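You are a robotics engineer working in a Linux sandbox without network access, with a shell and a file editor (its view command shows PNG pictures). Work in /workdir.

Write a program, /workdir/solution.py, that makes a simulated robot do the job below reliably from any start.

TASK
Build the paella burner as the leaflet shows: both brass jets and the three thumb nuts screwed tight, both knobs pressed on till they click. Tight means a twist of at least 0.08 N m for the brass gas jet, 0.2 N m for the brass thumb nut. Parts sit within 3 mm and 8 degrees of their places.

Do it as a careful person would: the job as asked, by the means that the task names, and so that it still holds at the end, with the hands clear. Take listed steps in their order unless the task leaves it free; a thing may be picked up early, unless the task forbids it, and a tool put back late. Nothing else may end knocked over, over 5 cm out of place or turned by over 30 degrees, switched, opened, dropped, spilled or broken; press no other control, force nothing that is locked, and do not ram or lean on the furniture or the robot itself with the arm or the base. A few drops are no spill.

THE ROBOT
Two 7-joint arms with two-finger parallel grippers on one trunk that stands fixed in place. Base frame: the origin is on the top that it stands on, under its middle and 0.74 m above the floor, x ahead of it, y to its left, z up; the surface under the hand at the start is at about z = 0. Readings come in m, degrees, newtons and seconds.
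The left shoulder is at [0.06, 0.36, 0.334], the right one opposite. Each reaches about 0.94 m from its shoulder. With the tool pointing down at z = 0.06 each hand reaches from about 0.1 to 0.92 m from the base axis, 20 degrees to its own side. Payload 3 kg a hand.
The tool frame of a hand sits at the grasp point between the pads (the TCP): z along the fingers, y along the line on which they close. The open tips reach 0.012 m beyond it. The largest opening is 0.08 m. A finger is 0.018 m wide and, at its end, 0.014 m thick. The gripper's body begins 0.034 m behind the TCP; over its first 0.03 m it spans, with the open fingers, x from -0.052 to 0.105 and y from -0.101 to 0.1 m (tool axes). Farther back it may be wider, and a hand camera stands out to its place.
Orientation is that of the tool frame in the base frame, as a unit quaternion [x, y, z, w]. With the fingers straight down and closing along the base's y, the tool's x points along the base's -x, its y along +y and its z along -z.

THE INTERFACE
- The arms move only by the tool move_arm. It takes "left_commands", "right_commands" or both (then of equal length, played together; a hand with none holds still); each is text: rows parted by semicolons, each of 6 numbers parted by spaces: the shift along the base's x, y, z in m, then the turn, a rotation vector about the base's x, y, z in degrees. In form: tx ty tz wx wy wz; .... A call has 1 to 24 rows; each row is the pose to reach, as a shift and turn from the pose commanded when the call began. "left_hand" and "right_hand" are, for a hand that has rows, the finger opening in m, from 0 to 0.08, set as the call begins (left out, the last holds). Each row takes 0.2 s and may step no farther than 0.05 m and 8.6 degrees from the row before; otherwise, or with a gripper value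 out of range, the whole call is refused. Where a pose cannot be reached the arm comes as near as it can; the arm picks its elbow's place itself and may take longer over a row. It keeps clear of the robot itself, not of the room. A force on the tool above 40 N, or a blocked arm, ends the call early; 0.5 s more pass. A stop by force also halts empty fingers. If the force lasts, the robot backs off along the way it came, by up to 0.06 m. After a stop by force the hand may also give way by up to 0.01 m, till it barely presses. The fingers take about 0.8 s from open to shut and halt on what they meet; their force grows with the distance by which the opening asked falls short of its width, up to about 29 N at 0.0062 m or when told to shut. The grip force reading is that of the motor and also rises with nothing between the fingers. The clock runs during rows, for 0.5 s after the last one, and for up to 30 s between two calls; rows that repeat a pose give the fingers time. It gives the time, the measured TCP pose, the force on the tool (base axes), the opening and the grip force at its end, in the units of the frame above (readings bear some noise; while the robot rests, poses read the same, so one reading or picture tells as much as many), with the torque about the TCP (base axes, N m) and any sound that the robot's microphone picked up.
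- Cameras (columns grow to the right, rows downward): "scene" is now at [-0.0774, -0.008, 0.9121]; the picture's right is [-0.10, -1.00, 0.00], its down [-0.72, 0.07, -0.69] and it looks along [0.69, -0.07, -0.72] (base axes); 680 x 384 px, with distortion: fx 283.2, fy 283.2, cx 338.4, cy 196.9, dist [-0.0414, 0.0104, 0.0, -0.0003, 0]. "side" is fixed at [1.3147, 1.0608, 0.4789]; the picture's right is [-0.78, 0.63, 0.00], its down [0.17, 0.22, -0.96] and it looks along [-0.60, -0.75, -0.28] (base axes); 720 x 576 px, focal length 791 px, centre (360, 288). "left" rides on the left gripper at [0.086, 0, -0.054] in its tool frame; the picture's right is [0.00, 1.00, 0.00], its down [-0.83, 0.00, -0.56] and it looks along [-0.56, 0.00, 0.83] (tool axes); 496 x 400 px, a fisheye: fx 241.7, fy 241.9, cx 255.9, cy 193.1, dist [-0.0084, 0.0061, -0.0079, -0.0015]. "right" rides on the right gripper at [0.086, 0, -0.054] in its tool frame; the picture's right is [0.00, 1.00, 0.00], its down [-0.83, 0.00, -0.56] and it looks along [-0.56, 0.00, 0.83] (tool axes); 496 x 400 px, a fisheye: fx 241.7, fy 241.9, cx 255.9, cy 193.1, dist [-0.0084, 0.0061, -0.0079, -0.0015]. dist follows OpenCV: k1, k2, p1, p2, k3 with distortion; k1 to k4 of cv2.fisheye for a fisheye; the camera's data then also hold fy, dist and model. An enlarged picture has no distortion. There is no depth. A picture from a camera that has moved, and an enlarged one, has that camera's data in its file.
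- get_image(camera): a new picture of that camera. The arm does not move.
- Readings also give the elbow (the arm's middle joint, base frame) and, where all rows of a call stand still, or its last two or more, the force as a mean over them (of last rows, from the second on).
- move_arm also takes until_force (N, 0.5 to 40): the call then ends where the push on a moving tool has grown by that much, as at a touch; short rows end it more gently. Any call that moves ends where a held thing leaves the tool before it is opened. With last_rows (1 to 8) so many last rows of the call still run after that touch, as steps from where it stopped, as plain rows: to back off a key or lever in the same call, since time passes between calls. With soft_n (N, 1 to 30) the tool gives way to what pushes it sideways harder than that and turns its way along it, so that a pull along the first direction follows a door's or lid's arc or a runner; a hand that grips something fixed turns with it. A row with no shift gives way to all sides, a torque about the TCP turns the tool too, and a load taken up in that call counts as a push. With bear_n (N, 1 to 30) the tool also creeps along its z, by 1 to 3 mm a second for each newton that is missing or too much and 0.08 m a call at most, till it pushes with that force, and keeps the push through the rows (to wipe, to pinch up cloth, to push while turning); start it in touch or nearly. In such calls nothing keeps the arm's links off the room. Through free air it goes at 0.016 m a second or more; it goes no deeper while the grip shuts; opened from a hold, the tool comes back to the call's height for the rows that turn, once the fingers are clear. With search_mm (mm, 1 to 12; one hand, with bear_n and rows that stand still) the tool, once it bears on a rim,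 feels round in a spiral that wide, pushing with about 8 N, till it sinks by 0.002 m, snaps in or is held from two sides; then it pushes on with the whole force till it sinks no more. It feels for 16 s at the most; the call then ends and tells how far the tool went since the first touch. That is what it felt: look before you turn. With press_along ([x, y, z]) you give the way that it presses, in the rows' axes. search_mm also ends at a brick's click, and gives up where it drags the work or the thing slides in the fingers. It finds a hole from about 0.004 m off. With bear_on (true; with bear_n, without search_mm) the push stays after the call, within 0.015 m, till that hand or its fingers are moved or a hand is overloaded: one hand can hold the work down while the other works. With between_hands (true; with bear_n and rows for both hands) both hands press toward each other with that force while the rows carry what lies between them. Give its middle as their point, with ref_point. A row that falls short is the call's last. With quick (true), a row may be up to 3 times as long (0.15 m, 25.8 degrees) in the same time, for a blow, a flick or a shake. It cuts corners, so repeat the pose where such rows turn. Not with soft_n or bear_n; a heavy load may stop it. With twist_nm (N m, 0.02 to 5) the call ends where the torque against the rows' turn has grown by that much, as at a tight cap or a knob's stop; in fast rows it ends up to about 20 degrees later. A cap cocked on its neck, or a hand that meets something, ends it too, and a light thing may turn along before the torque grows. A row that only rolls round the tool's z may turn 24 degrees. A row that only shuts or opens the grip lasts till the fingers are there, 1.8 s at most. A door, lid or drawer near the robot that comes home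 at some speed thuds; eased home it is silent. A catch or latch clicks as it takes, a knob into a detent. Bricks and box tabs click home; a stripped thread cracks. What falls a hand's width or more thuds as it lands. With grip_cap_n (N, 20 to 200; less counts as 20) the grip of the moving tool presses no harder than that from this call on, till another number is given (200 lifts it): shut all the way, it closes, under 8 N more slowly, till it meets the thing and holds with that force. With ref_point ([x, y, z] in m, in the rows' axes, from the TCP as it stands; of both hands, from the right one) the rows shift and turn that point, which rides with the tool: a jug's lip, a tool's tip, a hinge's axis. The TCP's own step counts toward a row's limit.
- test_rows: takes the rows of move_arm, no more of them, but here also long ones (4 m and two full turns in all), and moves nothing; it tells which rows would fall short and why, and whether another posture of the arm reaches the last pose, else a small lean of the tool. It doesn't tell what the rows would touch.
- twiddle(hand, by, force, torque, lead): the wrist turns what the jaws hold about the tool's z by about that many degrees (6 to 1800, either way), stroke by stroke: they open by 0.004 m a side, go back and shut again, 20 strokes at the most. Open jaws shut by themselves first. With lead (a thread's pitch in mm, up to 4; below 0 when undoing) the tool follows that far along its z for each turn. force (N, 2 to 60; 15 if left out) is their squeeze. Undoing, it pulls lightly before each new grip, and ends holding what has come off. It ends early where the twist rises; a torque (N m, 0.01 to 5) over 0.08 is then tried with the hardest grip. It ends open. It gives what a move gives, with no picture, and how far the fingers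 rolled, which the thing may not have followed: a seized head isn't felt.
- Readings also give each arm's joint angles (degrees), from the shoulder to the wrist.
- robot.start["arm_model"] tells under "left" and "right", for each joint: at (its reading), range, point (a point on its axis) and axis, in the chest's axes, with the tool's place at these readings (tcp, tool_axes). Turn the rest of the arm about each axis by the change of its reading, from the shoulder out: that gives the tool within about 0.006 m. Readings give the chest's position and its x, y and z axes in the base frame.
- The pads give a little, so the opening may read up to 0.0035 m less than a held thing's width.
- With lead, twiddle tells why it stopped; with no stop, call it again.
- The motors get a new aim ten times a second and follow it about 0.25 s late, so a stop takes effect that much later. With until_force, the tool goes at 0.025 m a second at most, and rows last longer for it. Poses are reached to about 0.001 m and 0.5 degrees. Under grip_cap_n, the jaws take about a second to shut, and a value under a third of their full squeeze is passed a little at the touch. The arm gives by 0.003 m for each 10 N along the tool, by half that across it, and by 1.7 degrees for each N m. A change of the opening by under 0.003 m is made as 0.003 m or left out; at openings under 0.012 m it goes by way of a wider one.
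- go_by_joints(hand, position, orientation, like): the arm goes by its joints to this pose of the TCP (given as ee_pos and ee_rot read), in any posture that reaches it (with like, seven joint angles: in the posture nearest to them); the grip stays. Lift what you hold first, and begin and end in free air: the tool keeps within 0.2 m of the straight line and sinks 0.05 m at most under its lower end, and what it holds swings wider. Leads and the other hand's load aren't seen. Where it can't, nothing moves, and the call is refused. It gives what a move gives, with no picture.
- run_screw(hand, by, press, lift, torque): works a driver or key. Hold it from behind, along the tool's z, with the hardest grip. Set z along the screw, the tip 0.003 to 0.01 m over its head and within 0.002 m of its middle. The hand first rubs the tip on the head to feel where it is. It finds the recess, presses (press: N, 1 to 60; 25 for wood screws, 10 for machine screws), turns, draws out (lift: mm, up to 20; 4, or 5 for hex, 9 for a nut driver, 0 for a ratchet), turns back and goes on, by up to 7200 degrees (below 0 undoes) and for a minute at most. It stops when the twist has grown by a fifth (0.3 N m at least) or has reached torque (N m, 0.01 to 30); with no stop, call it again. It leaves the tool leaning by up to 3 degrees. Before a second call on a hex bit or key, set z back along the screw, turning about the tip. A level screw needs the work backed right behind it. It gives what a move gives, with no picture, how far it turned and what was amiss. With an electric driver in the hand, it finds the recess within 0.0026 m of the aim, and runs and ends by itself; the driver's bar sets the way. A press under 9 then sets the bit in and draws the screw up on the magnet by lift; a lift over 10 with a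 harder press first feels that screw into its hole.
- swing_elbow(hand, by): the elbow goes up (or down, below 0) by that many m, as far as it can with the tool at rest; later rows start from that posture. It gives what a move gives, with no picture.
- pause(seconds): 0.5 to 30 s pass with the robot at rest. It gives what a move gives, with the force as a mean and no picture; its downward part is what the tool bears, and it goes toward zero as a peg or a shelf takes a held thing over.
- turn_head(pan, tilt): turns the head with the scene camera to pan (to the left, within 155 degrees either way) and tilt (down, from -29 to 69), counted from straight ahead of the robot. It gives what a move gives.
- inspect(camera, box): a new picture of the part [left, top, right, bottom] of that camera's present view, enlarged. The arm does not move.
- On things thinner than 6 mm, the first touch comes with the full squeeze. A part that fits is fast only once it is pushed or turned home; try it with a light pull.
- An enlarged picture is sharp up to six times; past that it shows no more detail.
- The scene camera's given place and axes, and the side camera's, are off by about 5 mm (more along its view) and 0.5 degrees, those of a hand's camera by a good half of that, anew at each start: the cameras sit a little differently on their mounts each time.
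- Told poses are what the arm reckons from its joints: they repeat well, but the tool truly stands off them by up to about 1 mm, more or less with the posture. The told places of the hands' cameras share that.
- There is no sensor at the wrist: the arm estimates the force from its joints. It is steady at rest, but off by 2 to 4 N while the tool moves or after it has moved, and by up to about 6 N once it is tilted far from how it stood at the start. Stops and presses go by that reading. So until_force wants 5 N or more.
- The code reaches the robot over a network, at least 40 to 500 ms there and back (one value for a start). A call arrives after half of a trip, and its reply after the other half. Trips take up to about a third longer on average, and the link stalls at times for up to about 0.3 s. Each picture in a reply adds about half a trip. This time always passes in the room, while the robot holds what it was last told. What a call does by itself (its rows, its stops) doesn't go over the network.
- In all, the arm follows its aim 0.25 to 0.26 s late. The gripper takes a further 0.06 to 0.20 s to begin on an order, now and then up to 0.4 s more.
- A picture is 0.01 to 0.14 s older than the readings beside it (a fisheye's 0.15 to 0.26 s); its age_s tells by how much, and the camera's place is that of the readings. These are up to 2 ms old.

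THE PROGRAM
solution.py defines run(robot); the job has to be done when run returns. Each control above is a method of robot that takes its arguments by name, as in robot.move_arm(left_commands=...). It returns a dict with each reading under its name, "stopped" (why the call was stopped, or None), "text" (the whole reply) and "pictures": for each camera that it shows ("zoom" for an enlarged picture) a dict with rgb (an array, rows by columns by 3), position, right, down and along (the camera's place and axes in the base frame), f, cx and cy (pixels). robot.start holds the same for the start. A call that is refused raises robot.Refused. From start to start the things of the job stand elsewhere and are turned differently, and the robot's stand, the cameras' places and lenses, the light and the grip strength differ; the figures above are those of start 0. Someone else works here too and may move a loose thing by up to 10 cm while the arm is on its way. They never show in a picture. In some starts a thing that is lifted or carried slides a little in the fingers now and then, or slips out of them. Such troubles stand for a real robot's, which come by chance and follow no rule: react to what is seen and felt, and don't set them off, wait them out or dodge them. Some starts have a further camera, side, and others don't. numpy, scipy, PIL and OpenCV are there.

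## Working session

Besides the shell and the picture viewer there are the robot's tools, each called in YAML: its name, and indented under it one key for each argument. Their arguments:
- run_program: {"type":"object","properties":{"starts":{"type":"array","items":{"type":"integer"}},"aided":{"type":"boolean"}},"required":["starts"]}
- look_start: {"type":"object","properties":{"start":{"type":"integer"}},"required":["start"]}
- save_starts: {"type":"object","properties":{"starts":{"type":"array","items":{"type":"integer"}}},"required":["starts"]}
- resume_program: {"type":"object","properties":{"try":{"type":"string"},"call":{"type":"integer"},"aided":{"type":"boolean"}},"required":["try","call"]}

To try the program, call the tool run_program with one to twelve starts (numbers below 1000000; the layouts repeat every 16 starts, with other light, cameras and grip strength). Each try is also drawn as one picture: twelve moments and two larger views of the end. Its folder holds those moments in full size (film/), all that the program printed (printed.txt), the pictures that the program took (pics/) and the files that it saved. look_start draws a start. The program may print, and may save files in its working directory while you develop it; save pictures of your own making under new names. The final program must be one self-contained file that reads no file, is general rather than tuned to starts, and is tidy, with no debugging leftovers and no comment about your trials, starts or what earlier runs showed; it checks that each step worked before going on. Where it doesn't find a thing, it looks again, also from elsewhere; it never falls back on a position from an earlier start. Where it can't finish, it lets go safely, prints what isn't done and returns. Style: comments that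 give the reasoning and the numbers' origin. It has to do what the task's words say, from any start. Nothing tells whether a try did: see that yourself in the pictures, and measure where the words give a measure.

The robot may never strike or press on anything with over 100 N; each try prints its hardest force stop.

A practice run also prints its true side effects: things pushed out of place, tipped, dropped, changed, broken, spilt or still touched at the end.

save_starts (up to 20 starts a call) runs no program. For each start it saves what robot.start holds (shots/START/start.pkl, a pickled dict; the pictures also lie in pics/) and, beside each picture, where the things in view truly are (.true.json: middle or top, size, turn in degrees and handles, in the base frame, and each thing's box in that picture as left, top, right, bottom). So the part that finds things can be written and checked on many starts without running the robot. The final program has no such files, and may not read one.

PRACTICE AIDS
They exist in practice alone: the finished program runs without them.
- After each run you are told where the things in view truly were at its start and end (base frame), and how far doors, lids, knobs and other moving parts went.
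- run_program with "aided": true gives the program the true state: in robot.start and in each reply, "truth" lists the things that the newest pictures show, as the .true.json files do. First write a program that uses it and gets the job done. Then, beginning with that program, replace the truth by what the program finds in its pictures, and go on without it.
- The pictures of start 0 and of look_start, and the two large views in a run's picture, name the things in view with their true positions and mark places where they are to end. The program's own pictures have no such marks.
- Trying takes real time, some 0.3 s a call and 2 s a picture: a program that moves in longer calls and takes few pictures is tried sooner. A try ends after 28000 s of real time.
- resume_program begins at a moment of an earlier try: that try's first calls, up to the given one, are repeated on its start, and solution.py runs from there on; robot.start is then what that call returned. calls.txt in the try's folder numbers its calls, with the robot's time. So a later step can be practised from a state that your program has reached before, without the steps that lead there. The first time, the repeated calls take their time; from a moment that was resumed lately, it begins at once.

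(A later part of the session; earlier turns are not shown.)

View /workdir/dev/ends047.png

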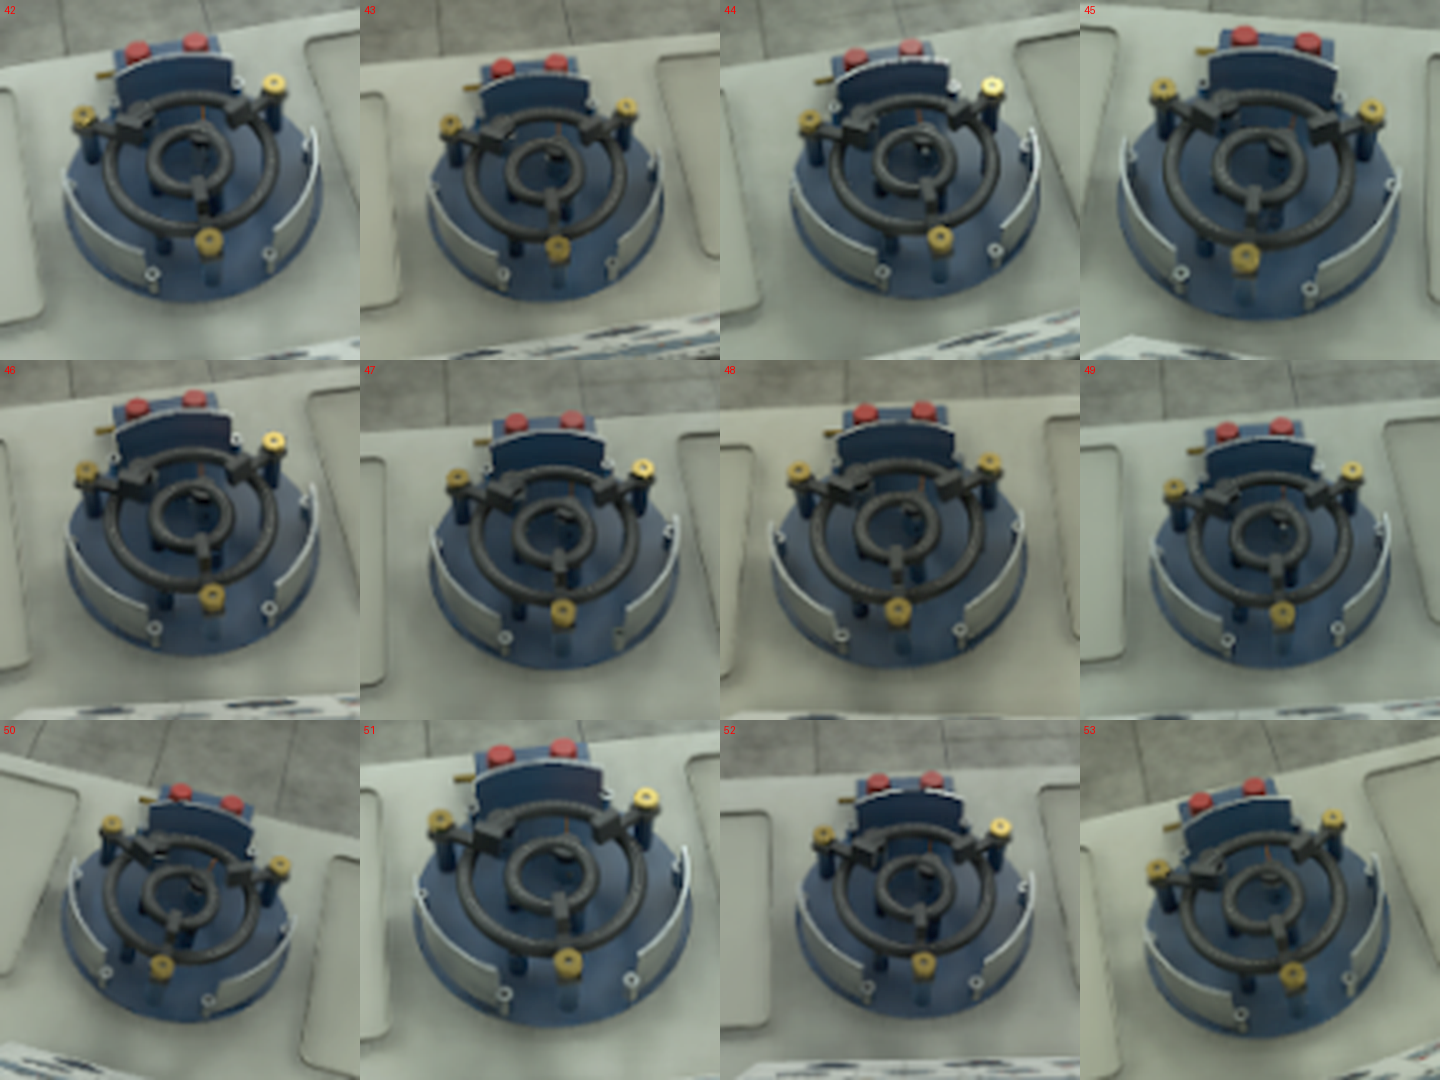

